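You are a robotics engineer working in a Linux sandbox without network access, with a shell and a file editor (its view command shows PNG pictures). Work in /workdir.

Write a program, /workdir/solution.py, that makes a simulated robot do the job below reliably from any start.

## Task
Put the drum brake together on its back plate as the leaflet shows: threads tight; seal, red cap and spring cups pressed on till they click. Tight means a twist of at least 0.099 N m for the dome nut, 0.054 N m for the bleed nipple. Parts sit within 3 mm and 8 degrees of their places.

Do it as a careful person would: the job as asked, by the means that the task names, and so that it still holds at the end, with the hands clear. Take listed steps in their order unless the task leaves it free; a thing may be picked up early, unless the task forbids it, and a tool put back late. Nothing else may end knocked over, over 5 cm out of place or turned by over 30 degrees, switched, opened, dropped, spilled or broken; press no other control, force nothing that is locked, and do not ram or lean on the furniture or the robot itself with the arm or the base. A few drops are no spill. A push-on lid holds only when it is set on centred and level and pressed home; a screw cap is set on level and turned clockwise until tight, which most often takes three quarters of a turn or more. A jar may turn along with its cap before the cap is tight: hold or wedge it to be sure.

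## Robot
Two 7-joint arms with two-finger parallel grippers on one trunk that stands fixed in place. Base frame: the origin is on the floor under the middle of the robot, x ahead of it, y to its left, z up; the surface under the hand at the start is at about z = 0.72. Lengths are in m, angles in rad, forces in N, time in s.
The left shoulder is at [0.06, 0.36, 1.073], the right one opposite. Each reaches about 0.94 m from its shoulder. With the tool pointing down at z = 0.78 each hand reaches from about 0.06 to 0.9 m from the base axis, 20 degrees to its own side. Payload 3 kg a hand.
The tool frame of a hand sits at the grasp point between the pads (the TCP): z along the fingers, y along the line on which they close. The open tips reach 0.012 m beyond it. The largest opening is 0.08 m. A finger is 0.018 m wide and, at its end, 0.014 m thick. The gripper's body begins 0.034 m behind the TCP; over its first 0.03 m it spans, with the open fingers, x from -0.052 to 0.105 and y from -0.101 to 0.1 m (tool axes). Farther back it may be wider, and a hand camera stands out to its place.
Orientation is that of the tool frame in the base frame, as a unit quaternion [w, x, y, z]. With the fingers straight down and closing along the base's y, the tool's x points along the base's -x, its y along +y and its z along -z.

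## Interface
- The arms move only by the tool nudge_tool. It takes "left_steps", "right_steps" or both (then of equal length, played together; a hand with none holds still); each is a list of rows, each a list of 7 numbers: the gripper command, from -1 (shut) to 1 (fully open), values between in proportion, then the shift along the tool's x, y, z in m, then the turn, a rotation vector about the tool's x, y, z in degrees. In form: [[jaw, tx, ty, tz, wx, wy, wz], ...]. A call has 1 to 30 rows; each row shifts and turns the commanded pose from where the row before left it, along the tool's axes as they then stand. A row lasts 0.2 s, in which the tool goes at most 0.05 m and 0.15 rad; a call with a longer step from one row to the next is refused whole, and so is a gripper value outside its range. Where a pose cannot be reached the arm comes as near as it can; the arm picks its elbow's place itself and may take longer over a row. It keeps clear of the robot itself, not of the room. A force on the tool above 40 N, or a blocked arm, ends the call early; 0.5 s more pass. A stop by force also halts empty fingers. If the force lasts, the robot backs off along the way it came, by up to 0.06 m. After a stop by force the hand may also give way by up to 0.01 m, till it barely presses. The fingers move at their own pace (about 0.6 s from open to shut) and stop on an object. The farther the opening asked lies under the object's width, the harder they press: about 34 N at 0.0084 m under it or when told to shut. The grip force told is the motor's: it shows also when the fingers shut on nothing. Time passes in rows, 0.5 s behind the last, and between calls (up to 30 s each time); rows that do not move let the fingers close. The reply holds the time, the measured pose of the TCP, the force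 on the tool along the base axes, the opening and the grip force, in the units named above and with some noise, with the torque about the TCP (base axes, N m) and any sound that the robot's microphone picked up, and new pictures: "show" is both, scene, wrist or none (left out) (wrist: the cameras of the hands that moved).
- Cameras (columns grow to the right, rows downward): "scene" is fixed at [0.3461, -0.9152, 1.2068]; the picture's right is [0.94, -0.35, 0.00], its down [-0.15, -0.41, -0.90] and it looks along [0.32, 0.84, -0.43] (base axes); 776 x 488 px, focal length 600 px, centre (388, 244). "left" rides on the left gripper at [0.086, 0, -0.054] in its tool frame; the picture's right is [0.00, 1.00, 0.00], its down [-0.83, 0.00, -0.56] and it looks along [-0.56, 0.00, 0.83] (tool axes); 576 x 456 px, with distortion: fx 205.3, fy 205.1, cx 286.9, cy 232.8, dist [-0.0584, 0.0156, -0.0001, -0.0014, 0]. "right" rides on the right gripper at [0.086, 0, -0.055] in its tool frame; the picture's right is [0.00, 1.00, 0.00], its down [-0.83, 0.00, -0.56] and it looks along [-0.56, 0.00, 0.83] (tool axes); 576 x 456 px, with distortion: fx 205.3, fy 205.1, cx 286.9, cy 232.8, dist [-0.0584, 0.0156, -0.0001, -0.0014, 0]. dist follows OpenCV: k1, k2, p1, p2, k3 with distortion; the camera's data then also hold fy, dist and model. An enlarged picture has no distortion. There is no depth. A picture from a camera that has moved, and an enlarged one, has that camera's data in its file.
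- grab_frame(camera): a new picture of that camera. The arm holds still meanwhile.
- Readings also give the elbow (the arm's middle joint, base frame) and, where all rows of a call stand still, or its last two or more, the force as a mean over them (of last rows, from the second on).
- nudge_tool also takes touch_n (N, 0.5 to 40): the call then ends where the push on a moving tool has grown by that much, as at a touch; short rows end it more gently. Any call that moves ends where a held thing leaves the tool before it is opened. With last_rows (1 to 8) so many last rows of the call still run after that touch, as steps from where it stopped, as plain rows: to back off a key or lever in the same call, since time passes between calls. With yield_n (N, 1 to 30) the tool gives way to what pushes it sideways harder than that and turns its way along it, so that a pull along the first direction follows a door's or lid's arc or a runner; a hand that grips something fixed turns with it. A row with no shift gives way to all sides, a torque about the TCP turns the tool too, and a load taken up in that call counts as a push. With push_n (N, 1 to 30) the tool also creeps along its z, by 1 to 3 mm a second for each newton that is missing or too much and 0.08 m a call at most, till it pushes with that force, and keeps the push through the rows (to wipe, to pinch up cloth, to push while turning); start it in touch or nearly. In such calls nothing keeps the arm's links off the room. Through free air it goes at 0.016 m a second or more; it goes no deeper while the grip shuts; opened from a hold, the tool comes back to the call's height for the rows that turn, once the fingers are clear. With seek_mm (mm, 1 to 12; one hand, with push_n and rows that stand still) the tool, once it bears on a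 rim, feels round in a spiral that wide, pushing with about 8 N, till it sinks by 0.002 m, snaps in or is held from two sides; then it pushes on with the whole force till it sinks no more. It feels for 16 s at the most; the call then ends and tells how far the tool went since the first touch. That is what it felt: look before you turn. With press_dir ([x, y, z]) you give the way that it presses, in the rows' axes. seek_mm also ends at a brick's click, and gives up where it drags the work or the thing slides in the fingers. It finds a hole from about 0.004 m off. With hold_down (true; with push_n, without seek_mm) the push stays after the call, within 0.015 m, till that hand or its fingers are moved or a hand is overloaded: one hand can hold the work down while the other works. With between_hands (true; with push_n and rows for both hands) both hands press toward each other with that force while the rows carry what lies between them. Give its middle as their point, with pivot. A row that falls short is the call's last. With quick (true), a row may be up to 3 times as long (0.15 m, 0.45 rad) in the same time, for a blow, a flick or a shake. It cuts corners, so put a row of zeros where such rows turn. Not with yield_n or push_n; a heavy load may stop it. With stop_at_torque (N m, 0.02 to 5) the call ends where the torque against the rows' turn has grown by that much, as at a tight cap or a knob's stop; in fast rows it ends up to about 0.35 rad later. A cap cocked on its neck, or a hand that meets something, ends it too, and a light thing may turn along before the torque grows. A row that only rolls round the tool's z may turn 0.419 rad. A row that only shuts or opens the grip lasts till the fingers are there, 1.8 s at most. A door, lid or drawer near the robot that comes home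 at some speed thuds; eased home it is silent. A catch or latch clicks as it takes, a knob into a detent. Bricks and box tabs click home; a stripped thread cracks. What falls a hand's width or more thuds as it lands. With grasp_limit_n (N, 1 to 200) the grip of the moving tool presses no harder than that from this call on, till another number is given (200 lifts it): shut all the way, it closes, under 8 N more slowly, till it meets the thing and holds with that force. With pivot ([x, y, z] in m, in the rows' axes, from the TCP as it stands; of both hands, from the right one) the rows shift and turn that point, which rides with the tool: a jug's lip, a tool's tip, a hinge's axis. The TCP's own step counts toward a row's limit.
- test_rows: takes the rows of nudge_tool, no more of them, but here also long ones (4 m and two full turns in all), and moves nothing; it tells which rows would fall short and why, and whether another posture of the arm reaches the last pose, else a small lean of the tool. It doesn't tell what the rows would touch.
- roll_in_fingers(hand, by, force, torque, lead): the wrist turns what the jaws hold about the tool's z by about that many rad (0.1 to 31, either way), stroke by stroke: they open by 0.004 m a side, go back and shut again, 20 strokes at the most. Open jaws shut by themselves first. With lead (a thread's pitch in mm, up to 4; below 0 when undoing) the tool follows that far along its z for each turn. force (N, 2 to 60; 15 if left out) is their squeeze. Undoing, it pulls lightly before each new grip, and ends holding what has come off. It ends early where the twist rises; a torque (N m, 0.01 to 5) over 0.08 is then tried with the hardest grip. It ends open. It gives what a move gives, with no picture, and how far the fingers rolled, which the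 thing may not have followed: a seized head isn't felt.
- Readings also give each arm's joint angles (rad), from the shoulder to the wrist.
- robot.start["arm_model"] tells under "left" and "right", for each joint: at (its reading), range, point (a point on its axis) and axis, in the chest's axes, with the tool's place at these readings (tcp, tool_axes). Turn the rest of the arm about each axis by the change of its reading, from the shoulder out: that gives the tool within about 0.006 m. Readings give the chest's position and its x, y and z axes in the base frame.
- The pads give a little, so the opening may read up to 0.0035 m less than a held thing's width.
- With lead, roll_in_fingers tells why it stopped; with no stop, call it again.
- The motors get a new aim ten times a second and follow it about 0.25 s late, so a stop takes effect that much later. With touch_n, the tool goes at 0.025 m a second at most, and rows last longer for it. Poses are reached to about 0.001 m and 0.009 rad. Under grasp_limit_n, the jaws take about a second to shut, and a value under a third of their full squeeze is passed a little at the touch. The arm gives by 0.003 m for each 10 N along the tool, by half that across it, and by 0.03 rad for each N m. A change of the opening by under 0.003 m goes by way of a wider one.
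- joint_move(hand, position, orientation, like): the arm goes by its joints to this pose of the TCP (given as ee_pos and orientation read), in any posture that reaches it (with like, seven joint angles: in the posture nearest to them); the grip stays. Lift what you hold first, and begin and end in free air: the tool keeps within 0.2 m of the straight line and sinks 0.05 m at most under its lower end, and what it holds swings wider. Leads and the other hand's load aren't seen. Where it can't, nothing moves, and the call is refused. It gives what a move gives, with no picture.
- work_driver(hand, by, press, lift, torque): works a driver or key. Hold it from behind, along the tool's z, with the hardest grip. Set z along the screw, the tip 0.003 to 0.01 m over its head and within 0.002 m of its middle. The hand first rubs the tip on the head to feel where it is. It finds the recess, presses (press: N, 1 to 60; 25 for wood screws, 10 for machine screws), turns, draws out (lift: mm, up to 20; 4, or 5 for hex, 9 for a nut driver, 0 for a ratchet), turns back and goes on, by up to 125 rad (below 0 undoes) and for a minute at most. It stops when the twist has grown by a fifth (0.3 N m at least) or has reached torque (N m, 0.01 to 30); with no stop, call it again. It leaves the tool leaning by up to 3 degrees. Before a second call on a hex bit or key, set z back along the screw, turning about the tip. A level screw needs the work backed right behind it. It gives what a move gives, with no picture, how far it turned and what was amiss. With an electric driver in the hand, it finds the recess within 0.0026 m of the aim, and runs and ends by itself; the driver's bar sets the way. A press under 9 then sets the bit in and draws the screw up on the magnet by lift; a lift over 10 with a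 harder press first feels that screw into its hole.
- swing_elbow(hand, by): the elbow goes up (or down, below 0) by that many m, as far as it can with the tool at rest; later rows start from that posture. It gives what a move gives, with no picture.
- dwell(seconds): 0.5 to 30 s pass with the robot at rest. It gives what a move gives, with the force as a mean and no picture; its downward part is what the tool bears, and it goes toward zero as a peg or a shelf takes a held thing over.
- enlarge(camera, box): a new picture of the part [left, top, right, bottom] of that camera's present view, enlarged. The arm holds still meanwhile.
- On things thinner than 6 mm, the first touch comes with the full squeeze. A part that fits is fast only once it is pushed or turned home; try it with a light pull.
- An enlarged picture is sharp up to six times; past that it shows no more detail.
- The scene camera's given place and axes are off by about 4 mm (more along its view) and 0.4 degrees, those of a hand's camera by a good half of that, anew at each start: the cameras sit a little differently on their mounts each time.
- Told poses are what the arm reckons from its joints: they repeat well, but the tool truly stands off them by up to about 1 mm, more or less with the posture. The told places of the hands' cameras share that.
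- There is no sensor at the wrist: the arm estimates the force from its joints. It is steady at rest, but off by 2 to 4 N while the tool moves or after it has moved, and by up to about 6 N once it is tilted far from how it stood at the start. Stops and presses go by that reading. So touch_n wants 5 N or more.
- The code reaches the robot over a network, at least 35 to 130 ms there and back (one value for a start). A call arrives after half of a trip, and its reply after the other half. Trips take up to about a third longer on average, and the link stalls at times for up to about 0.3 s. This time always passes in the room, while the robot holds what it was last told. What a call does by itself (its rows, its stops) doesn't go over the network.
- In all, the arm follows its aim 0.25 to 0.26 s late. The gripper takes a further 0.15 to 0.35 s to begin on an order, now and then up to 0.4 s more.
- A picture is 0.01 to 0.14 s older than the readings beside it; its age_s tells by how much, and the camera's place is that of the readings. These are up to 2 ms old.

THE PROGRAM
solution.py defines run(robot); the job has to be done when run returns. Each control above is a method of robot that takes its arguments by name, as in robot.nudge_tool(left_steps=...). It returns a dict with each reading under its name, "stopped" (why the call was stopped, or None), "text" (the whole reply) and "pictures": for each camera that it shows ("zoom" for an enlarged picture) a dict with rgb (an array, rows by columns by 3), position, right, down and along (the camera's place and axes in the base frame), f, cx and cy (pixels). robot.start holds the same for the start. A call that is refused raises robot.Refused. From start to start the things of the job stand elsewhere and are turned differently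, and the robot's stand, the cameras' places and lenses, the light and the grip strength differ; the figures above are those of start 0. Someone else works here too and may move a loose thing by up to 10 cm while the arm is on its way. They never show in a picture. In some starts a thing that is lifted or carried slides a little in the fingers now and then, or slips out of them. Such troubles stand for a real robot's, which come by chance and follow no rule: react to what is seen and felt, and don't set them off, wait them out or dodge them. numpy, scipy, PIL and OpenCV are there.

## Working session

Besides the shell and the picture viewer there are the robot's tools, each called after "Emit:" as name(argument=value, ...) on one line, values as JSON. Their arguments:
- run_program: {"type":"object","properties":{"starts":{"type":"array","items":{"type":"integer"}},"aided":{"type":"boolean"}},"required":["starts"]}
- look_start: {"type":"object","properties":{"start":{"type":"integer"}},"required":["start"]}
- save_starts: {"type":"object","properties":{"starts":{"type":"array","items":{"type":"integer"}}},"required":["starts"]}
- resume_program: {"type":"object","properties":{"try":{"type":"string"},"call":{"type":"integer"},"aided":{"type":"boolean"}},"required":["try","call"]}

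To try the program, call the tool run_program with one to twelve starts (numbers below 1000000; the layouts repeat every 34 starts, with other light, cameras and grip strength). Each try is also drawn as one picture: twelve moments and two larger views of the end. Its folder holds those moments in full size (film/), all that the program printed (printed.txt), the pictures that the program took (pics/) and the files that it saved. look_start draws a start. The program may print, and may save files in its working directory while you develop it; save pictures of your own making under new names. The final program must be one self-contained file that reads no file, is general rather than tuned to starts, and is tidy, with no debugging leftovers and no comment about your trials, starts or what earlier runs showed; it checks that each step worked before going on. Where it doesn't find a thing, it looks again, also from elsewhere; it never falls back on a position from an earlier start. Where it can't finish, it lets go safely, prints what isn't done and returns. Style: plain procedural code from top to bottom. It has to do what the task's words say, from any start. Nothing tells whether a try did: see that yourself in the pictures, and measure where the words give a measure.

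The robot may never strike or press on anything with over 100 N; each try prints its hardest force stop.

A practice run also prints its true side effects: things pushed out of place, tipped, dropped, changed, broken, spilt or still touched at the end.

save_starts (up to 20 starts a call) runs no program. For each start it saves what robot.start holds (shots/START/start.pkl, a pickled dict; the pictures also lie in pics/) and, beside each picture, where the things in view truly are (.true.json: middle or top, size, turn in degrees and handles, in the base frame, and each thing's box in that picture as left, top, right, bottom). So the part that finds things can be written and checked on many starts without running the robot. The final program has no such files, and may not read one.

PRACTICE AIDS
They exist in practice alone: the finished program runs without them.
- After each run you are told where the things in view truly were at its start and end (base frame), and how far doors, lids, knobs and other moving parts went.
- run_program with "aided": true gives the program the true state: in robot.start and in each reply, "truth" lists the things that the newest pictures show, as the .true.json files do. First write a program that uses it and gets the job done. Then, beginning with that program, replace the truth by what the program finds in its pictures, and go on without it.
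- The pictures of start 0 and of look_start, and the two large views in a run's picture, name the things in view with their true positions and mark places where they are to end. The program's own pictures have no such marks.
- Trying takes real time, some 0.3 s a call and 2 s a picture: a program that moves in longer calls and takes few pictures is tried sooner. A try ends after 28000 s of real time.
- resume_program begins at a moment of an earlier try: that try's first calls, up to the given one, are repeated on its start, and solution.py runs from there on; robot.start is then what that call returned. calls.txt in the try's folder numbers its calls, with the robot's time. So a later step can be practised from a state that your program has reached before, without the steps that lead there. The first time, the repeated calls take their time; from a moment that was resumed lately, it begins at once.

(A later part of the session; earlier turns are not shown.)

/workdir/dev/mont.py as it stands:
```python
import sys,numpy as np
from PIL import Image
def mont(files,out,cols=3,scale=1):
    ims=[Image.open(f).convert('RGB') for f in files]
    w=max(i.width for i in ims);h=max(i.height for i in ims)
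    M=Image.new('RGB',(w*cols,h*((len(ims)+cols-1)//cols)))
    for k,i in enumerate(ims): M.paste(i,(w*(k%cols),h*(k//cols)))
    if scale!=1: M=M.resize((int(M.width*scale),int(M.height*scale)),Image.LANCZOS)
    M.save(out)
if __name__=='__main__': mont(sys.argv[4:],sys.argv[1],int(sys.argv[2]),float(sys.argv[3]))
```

View /workdir/dev/m.png

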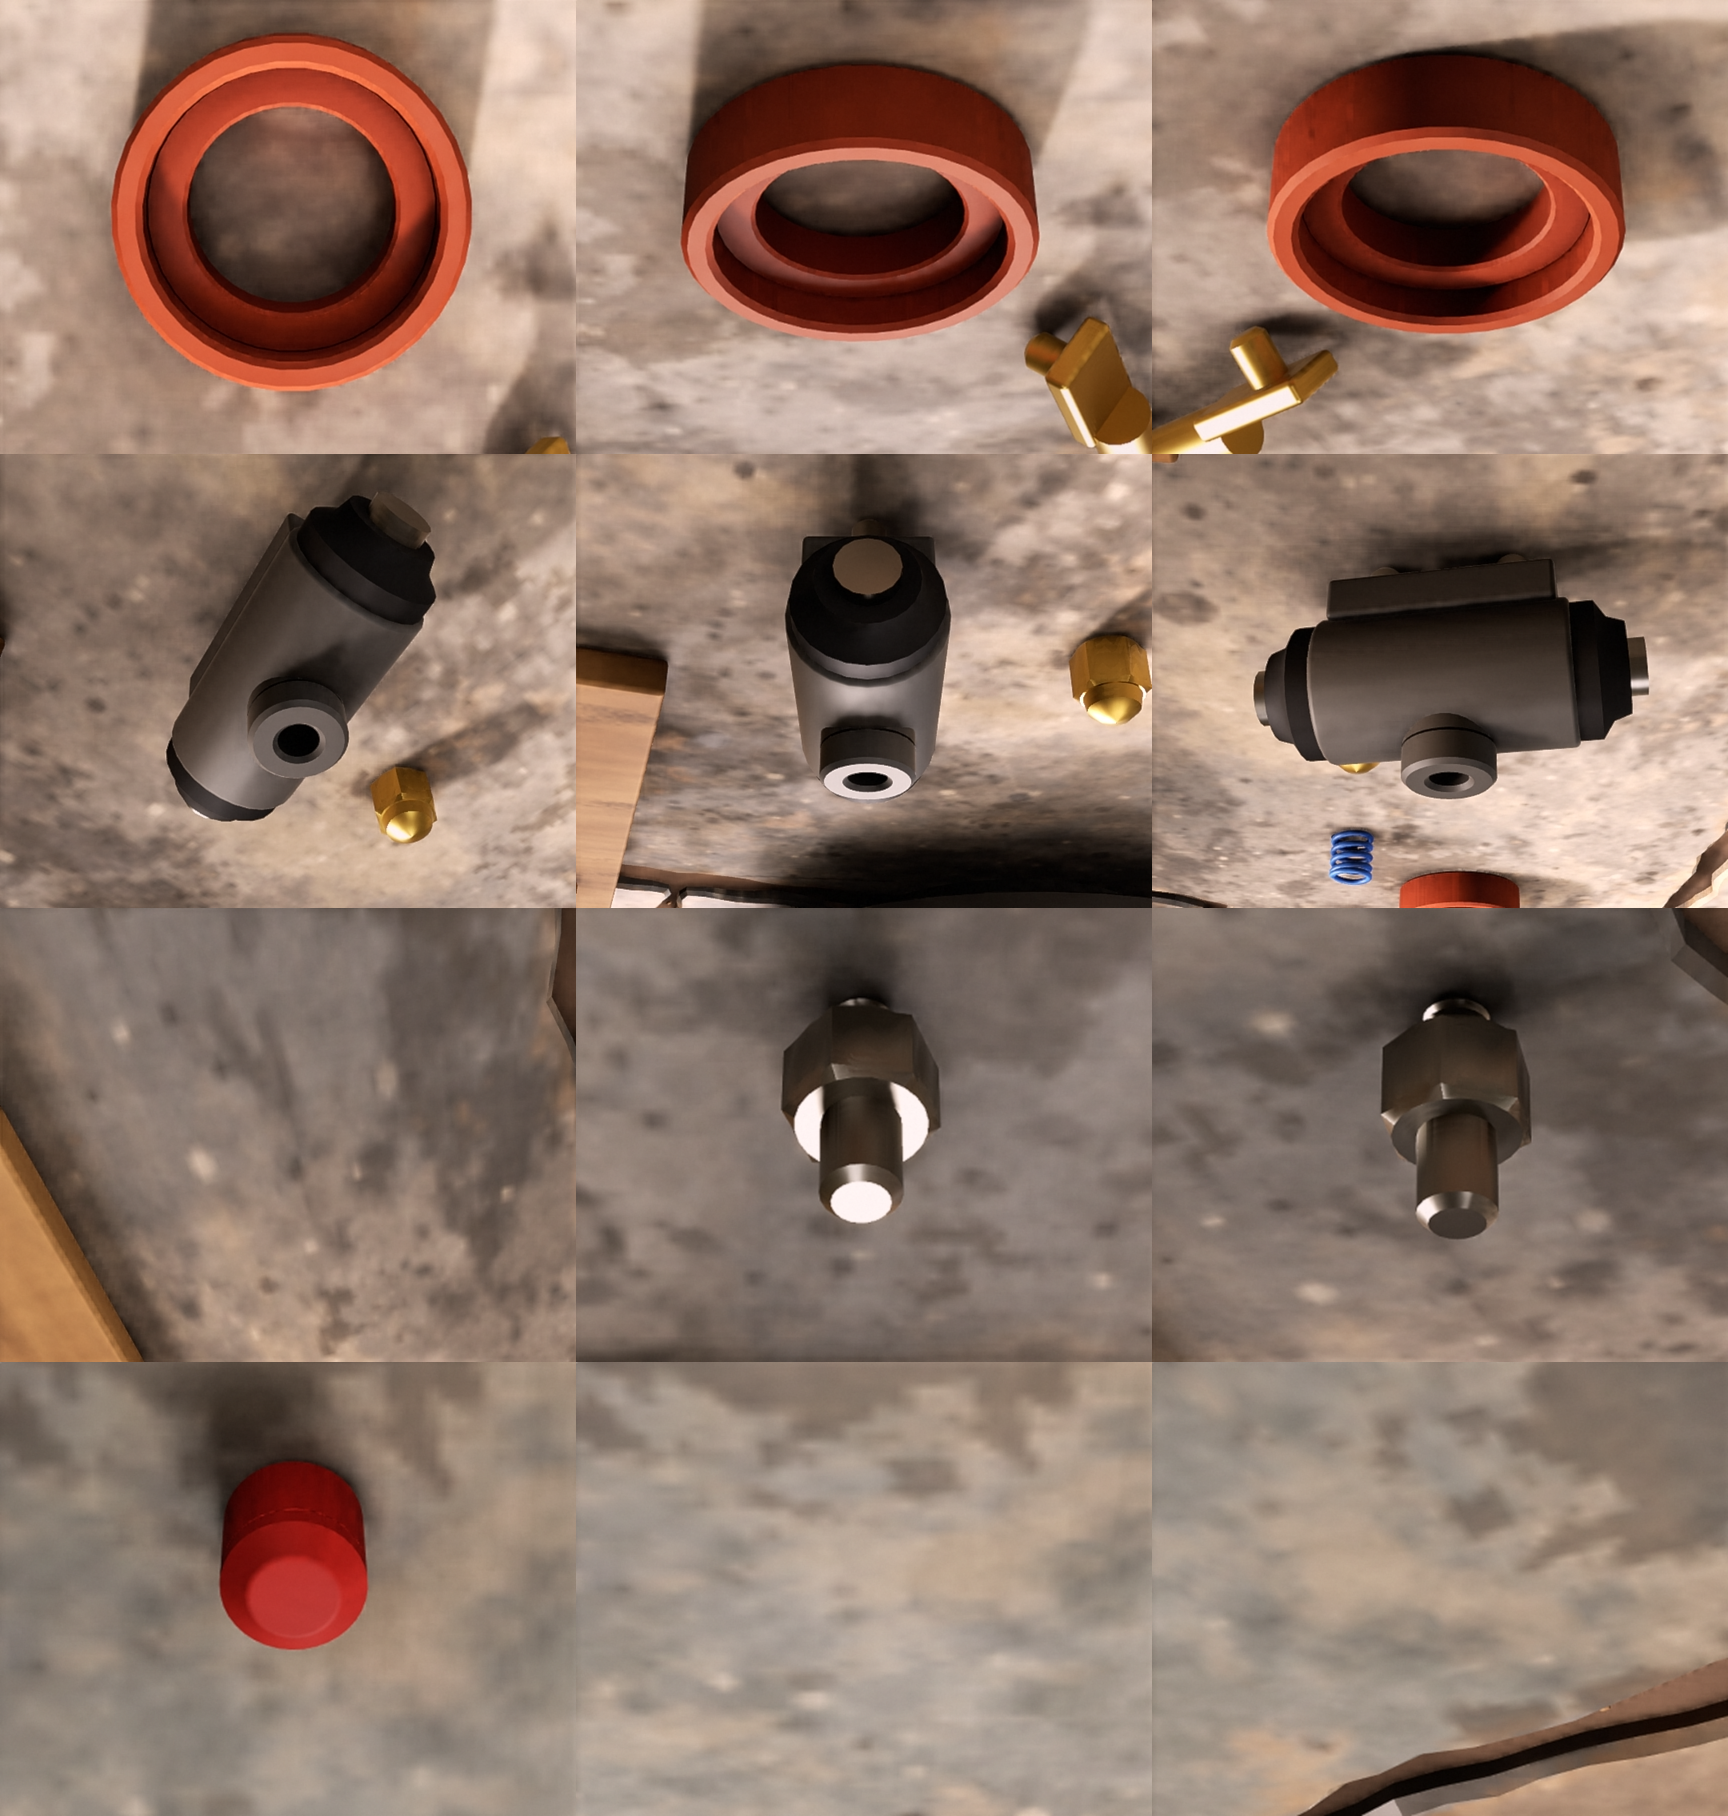

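View /workdir/dev/m2.png

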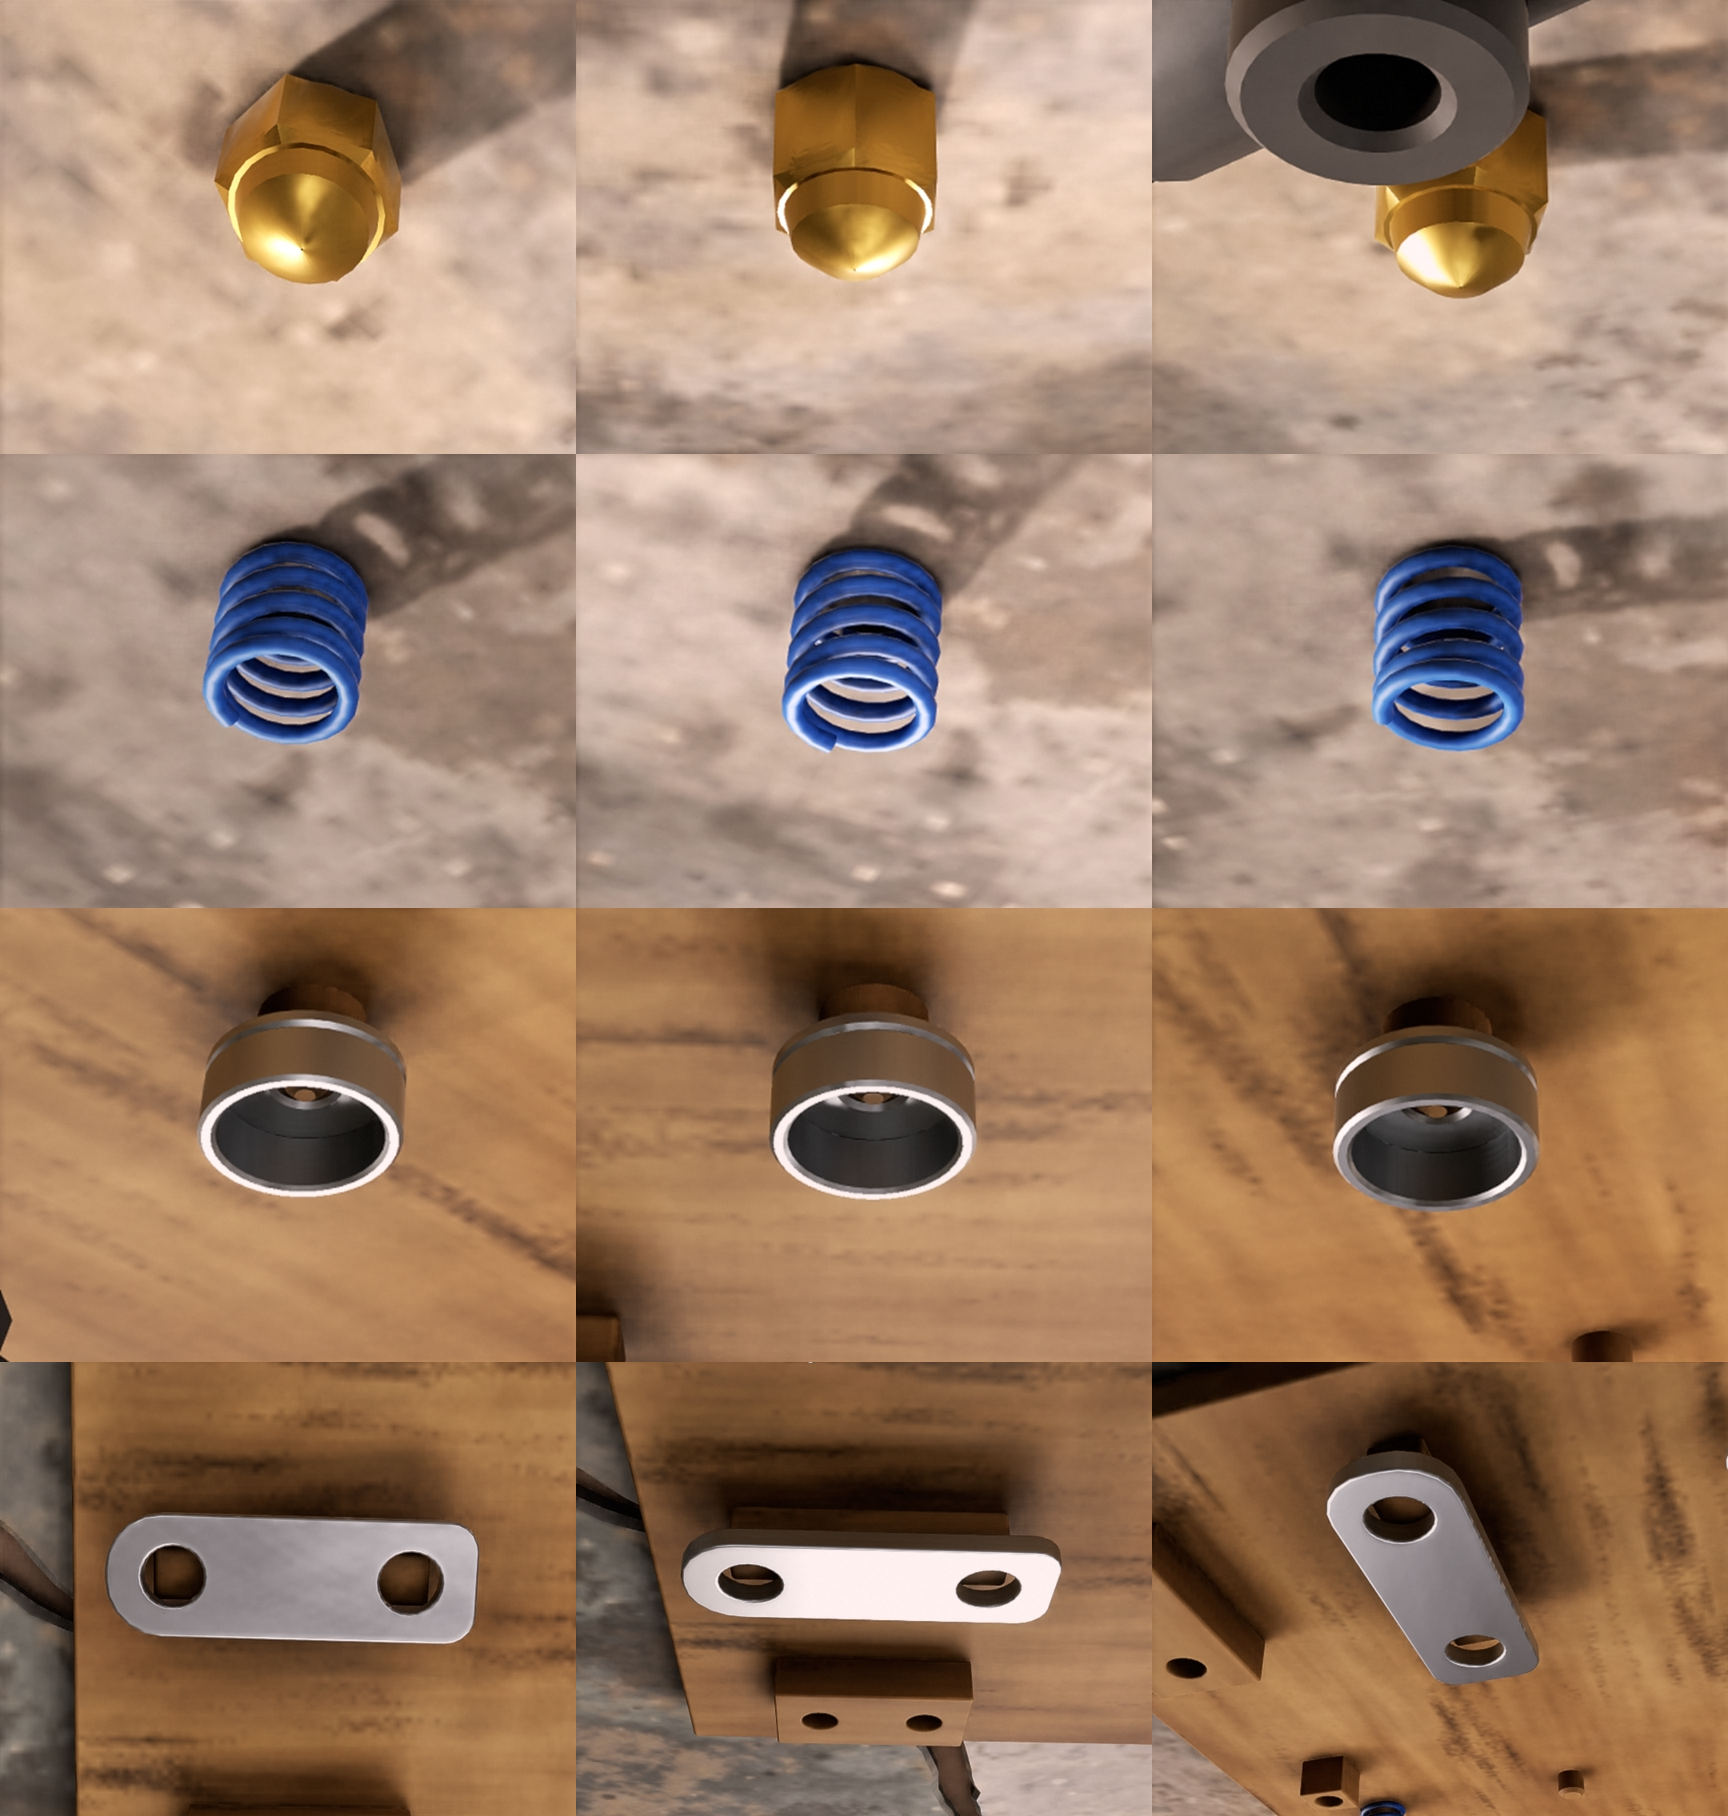

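View /workdir/dev/m3.png

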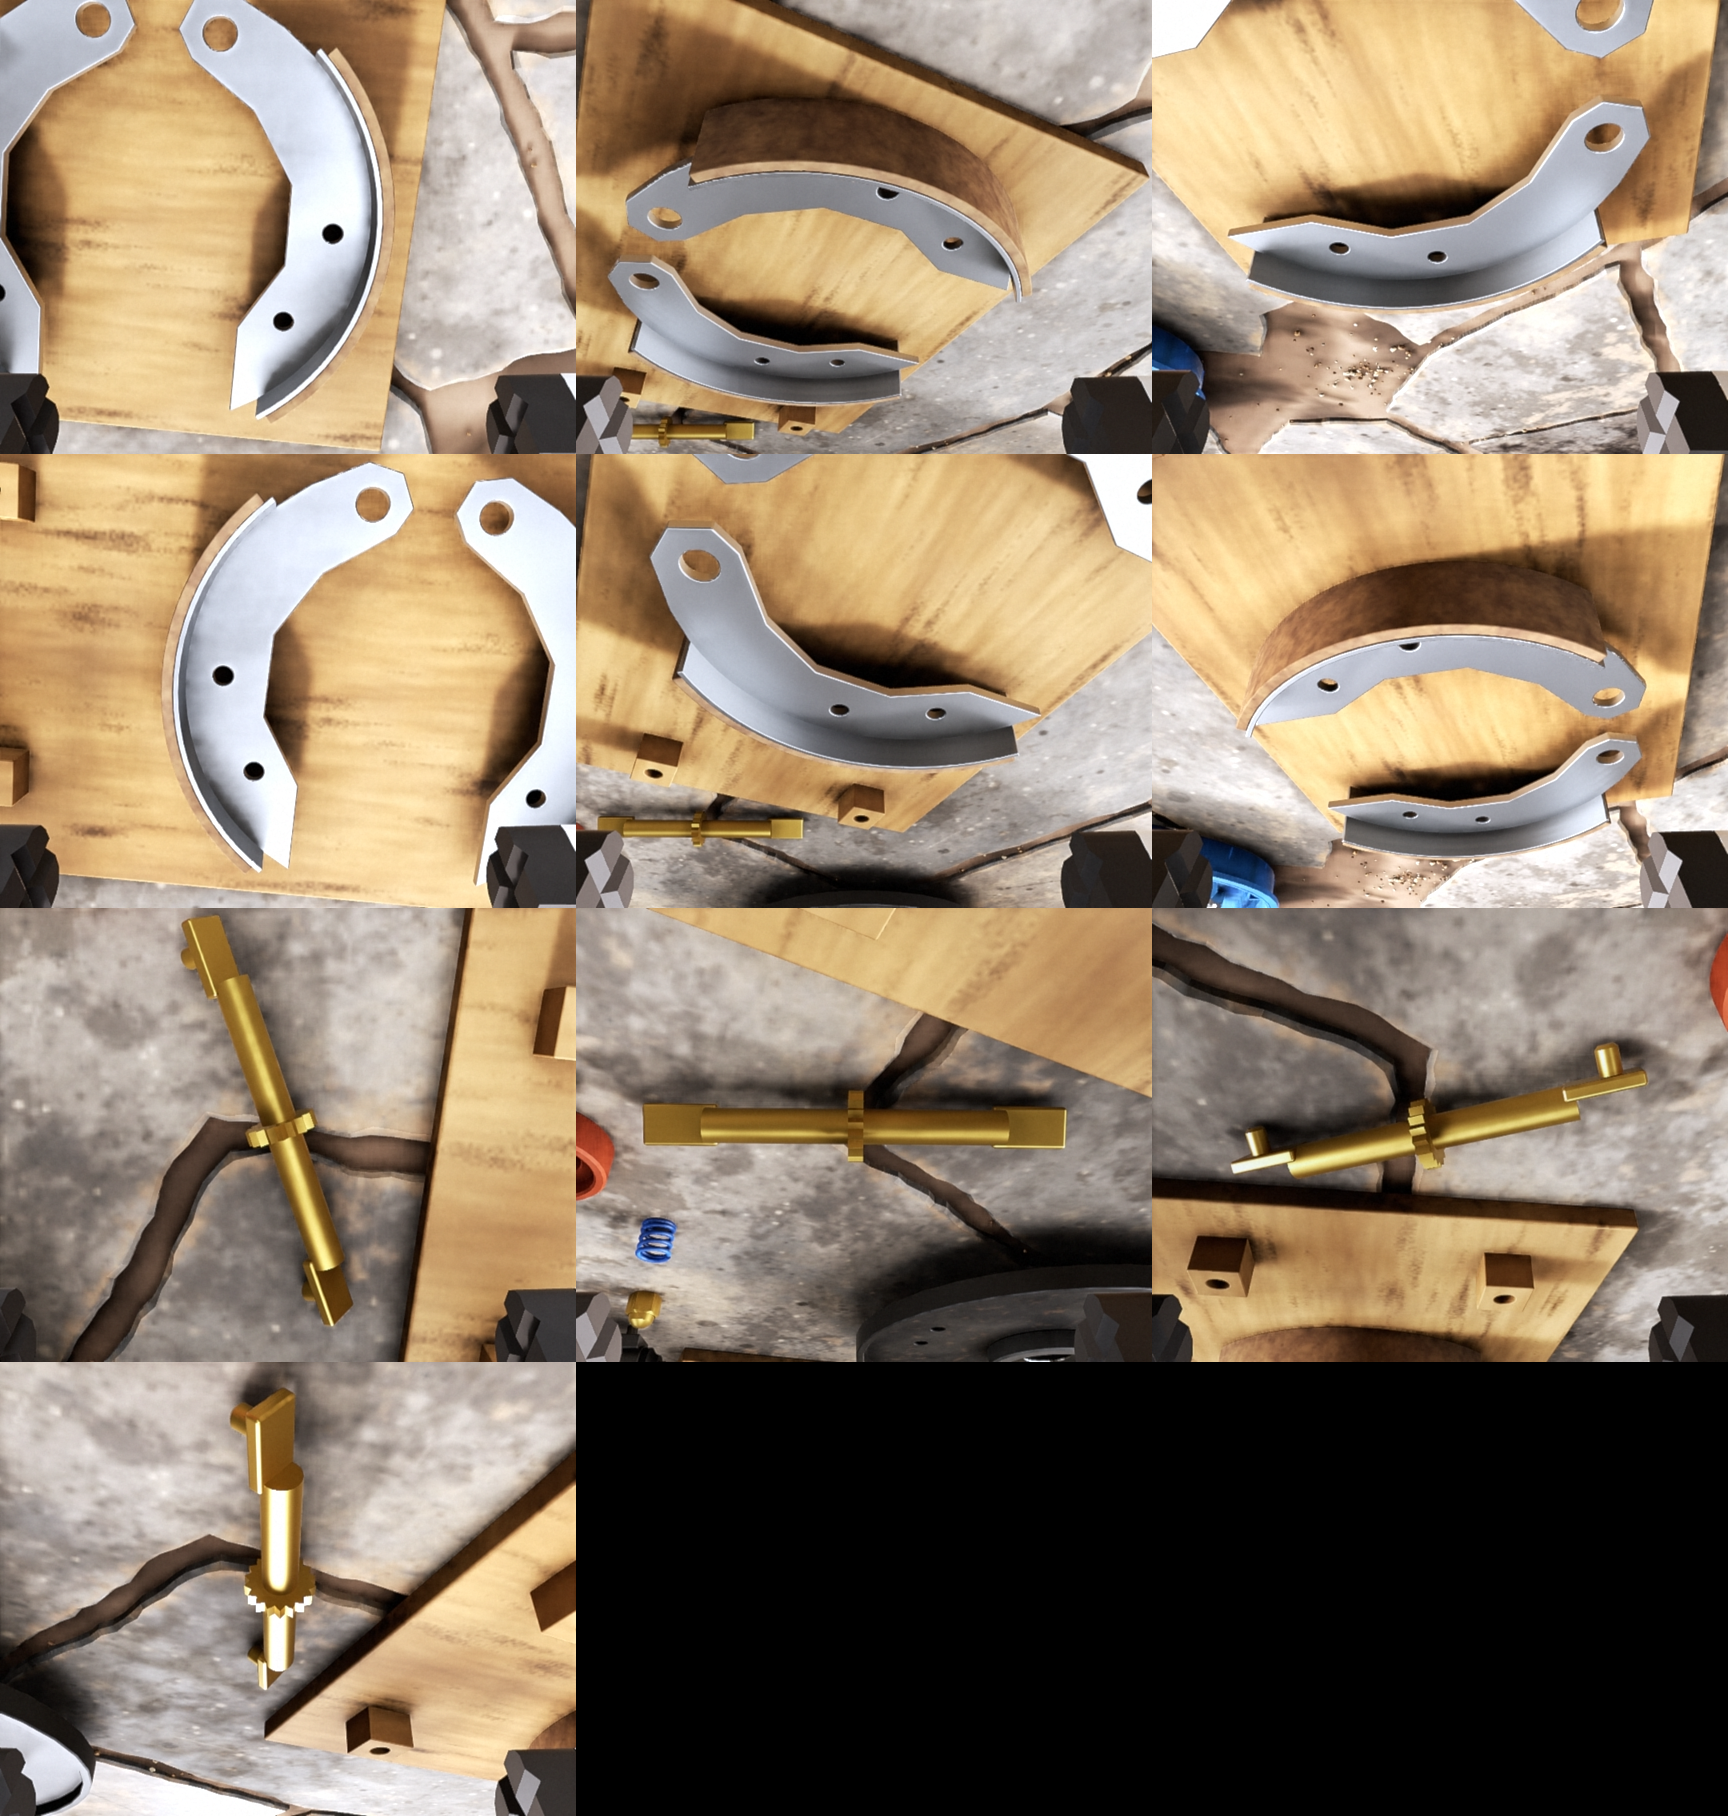

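```bash
cd /workdir/runs; python3 ../dev/mont.py /workdir/dev/m.png 3 1 010_start0/fing_left_?.png 010_start3/fing_right_?.png 010_start11/fing_right_?.png; ls 005_start0; python3 ../dev/mont.py /workdir/dev/m2.png 2 1 005_start0/sc?.png; cat 010_start0/fing_left.json; python3 -c "
import pickle
z=pickle.load(open('010_start0/fing_left_0.pkl','rb'));print({k:v for k,v in z.items() if k!='rgb'})
s=pickle.load(open('010_start0/start.pkl','rb'));print(s.keys());print(s['truth']); print(s['arm_model'])"
```

```text
calls.txt
film
film.png
fing0.pkl
fing0.png
fing1.pkl
fing1.png
fing2.pkl
fing2.png
fr0.pkl
fr0.png
fr1.pkl
fr1.png
fr2.pkl
fr2.png
leaf.pkl
leaf.png
pics
printed.txt
sc0.pkl
sc0.png
sc1.pkl
sc1.png
sc2.pkl
sc2.png
sc3.pkl
sc3.png
solution.py
[0.0799, 0.0]{'position': array([0.2954, 0.5007, 1.055 ]), 'right': array([-1.4e-03,  1.0e+00, -6.0e-04]), 'down': array([0.8264, 0.0015, 0.563 ]), 'along': array([ 5.630e-01,  3.000e-04, -8.264e-01]), 'f': 1000.0, 'cx': -219.9, 'cy': -211.9, 'age_s': 0.015, 'hand': 'left', 'tool': (array([0.3811, 0.4999, 0.9999]), array([[-0.999998, -0.002   ,  0.      ],
       [-0.002   ,  0.999998,  0.      ],
       [-0.      ,  0.      , -1.      ]]))}
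dict_keys(['stopped', 'text', 'time', 'left_ee_pos', 'left_orientation', 'left_force', 'left_moment', 'left_grip_width', 'left_gripper_force', 'left_joint angles', 'left_elbow', 'right_ee_pos', 'right_orientation', 'right_force', 'right_moment', 'right_grip_width', 'right_gripper_force', 'right_joint angles', 'right_elbow', 'chest position', 'chest axes', 'truth', 'pictures', 'arm_model'])
[{'name': 'brake back plate', 'centre': [0.681, -0.092, 0.75], 'size': [0.196, 0.196, 0.06], 'yaw': 95.0, 'tilt': 0, 'foot_top_z': [0.72, 0.78]}, {'name': 'brake shoe', 'centre': [0.576, 0.311, 0.744], 'size': [0.078, 0.148, 0.03], 'yaw': 84.0, 'tilt': 180, 'foot_top_z': [0.729, 0.759]}, {'name': 'steady spring', 'centre': [0.655, -0.332, 0.736], 'size': [0.013, 0.013, 0.014], 'yaw': -26.0, 'tilt': 0, 'foot_top_z': [0.729, 0.743]}, {'name': 'brake shoe', 'centre': [0.566, 0.219, 0.744], 'size': [0.078, 0.148, 0.03], 'yaw': -96.0, 'tilt': 0, 'foot_top_z': [0.729, 0.759]}, {'name': 'steady spring', 'centre': [0.483, -0.062, 0.727], 'size': [0.013, 0.013, 0.014], 'yaw': -6.0, 'tilt': 0, 'foot_top_z': [0.72, 0.734]}, {'name': 'adjuster strut', 'centre': [0.531, 0.04, 0.729], 'size': [0.12, 0.02, 0.023], 'yaw': 19.0, 'tilt': 50, 'foot_top_z': [0.714, 0.744]}, {'name': 'anchor link', 'centre': [0.594, -0.449, 0.741], 'size': [0.066, 0.022, 0.004], 'yaw': -92.0, 'tilt': 0, 'foot_top_z': [0.739, 0.743]}, {'name': 'wheel cylinder', 'centre': [0.467, -0.205, 0.742], 'size': [0.068, 0.026, 0.044], 'yaw': -165.0, 'tilt': 0, 'foot_top_z': [0.72, 0.764]}, {'name': 'dome nut', 'centre': [0.483, -0.148, 0.728], 'size': [0.016, 0.014, 0.017], 'yaw': 121.0, 'tilt': 0, 'foot_top_z': [0.72, 0.737]}, {'name': 'spring cup', 'centre': [0.536, -0.395, 0.739], 'size': [0.018, 0.018, 0.008], 'yaw': -92.0, 'tilt':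 0, 'foot_top_z': [0.735, 0.743]}, {'name': 'dome nut', 'centre': [0.645, -0.263, 0.737], 'size': [0.016, 0.014, 0.017], 'yaw': 8.0, 'tilt': 0, 'foot_top_z': [0.729, 0.746]}, {'name': 'spring cup', 'centre': [0.534, -0.457, 0.739], 'size': [0.018, 0.018, 0.008], 'yaw': -92.0, 'tilt': 0, 'foot_top_z': [0.735, 0.743]}, {'name': 'bleed nipple', 'centre': [0.448, -0.385, 0.731], 'size': [0.014, 0.012, 0.023], 'yaw': -38.0, 'tilt': 0, 'foot_top_z': [0.72, 0.743]}, {'name': 'dust cap', 'centre': [0.809, -0.448, 0.727], 'size': [0.013, 0.013, 0.014], 'yaw': -2.0, 'tilt': 0, 'foot_top_z': [0.72, 0.734]}, {'name': 'hub seal', 'centre': [0.444, -0.011, 0.726], 'size': [0.043, 0.042, 0.012], 'yaw': 166.0, 'tilt': 0, 'foot_top_z': [0.72, 0.732]}, {'name': 'spring board', 'centre': [0.597, -0.366, 0.729], 'size': [0.25, 0.18, 0.019], 'yaw': -92.0, 'tilt': 0, 'foot_top_z': [0.72, 0.739]}]
{'left': {'at': [0.45326, 0.45536, 0.08587, 1.47201, -0.03997, 1.21527, 0.54559], 'range': [[-2.86234, 2.86234], [-1.72788, 1.72788], [-2.86234, 2.86234], [0.10472, 3.03687], [-2.86234, 2.86234], [-0.57596, 3.12414], [-3.64774, 2.07694]], 'point': [[0.06, 0.36, 0.0], [0.06, 0.36, 0.0], [0.1849, 0.2991, 0.2838], [0.2482, 0.2604, 0.2477], [0.5824, 0.062, 0.1915], [0.5824, 0.062, 0.1915], [0.6578, 0.0163, 0.0846]], 'axis': [[0.0, 0.0, -1.0], [0.438, 0.899, 0.0], [-0.3954, 0.1926, -0.8981], [0.5055, 0.862, -0.0377], [-0.8021, 0.4856, 0.3475], [0.5178, 0.8555, -0.0002], [-0.0004, 0.0005, 1.0]], 'slides': [False, False, False, False, False, False, False], 'tcp': [0.6578, 0.0163, -0.0154], 'tool_axes': [[-1.0, -0.0013, -0.0004], [-0.0013, 1.0, -0.0005], [0.0004, -0.0005, -1.0]]}, 'right': {'at': [0.00157, -0.65258, 0.0171, 2.67838, 0.01239, 1.11701, 0.01012], 'range': [[-2.86234, 2.86234], [-1.72788, 1.72788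], [-2.86234, 2.86234], [0.10472, 3.03687], [-2.86234, 2.86234], [-0.57596, 3.12414], [-3.64774, 2.07694]], 'point': [[0.06, -0.36, 0.0], [0.06, -0.36, 0.0], [-0.1319, -0.3603, 0.2511], [-0.0663, -0.3588, 0.3012], [0.3148, -0.354, 0.2065], [0.3148, -0.354, 0.2065], [0.4027, -0.353, 0.0994]], 'axis': [[0.0, 0.0, 1.0], [-0.0016, 1.0, 0.0], [-0.6072, -0.001, 0.7945], [-0.0153, 0.9998, -0.0104], [0.8982, 0.0091, -0.4395], [-0.0099, 1.0, 0.0006], [-0.0013, 0.0006, -1.0]], 'slides': [False, False, False, False, False, False, False], 'tcp': [0.4025, -0.353, -0.0006], 'tool_axes': [[-1.0, 0.0003, 0.0013], [0.0003, 1.0, 0.0006], [-0.0013, 0.0006, -1.0]]}}
```

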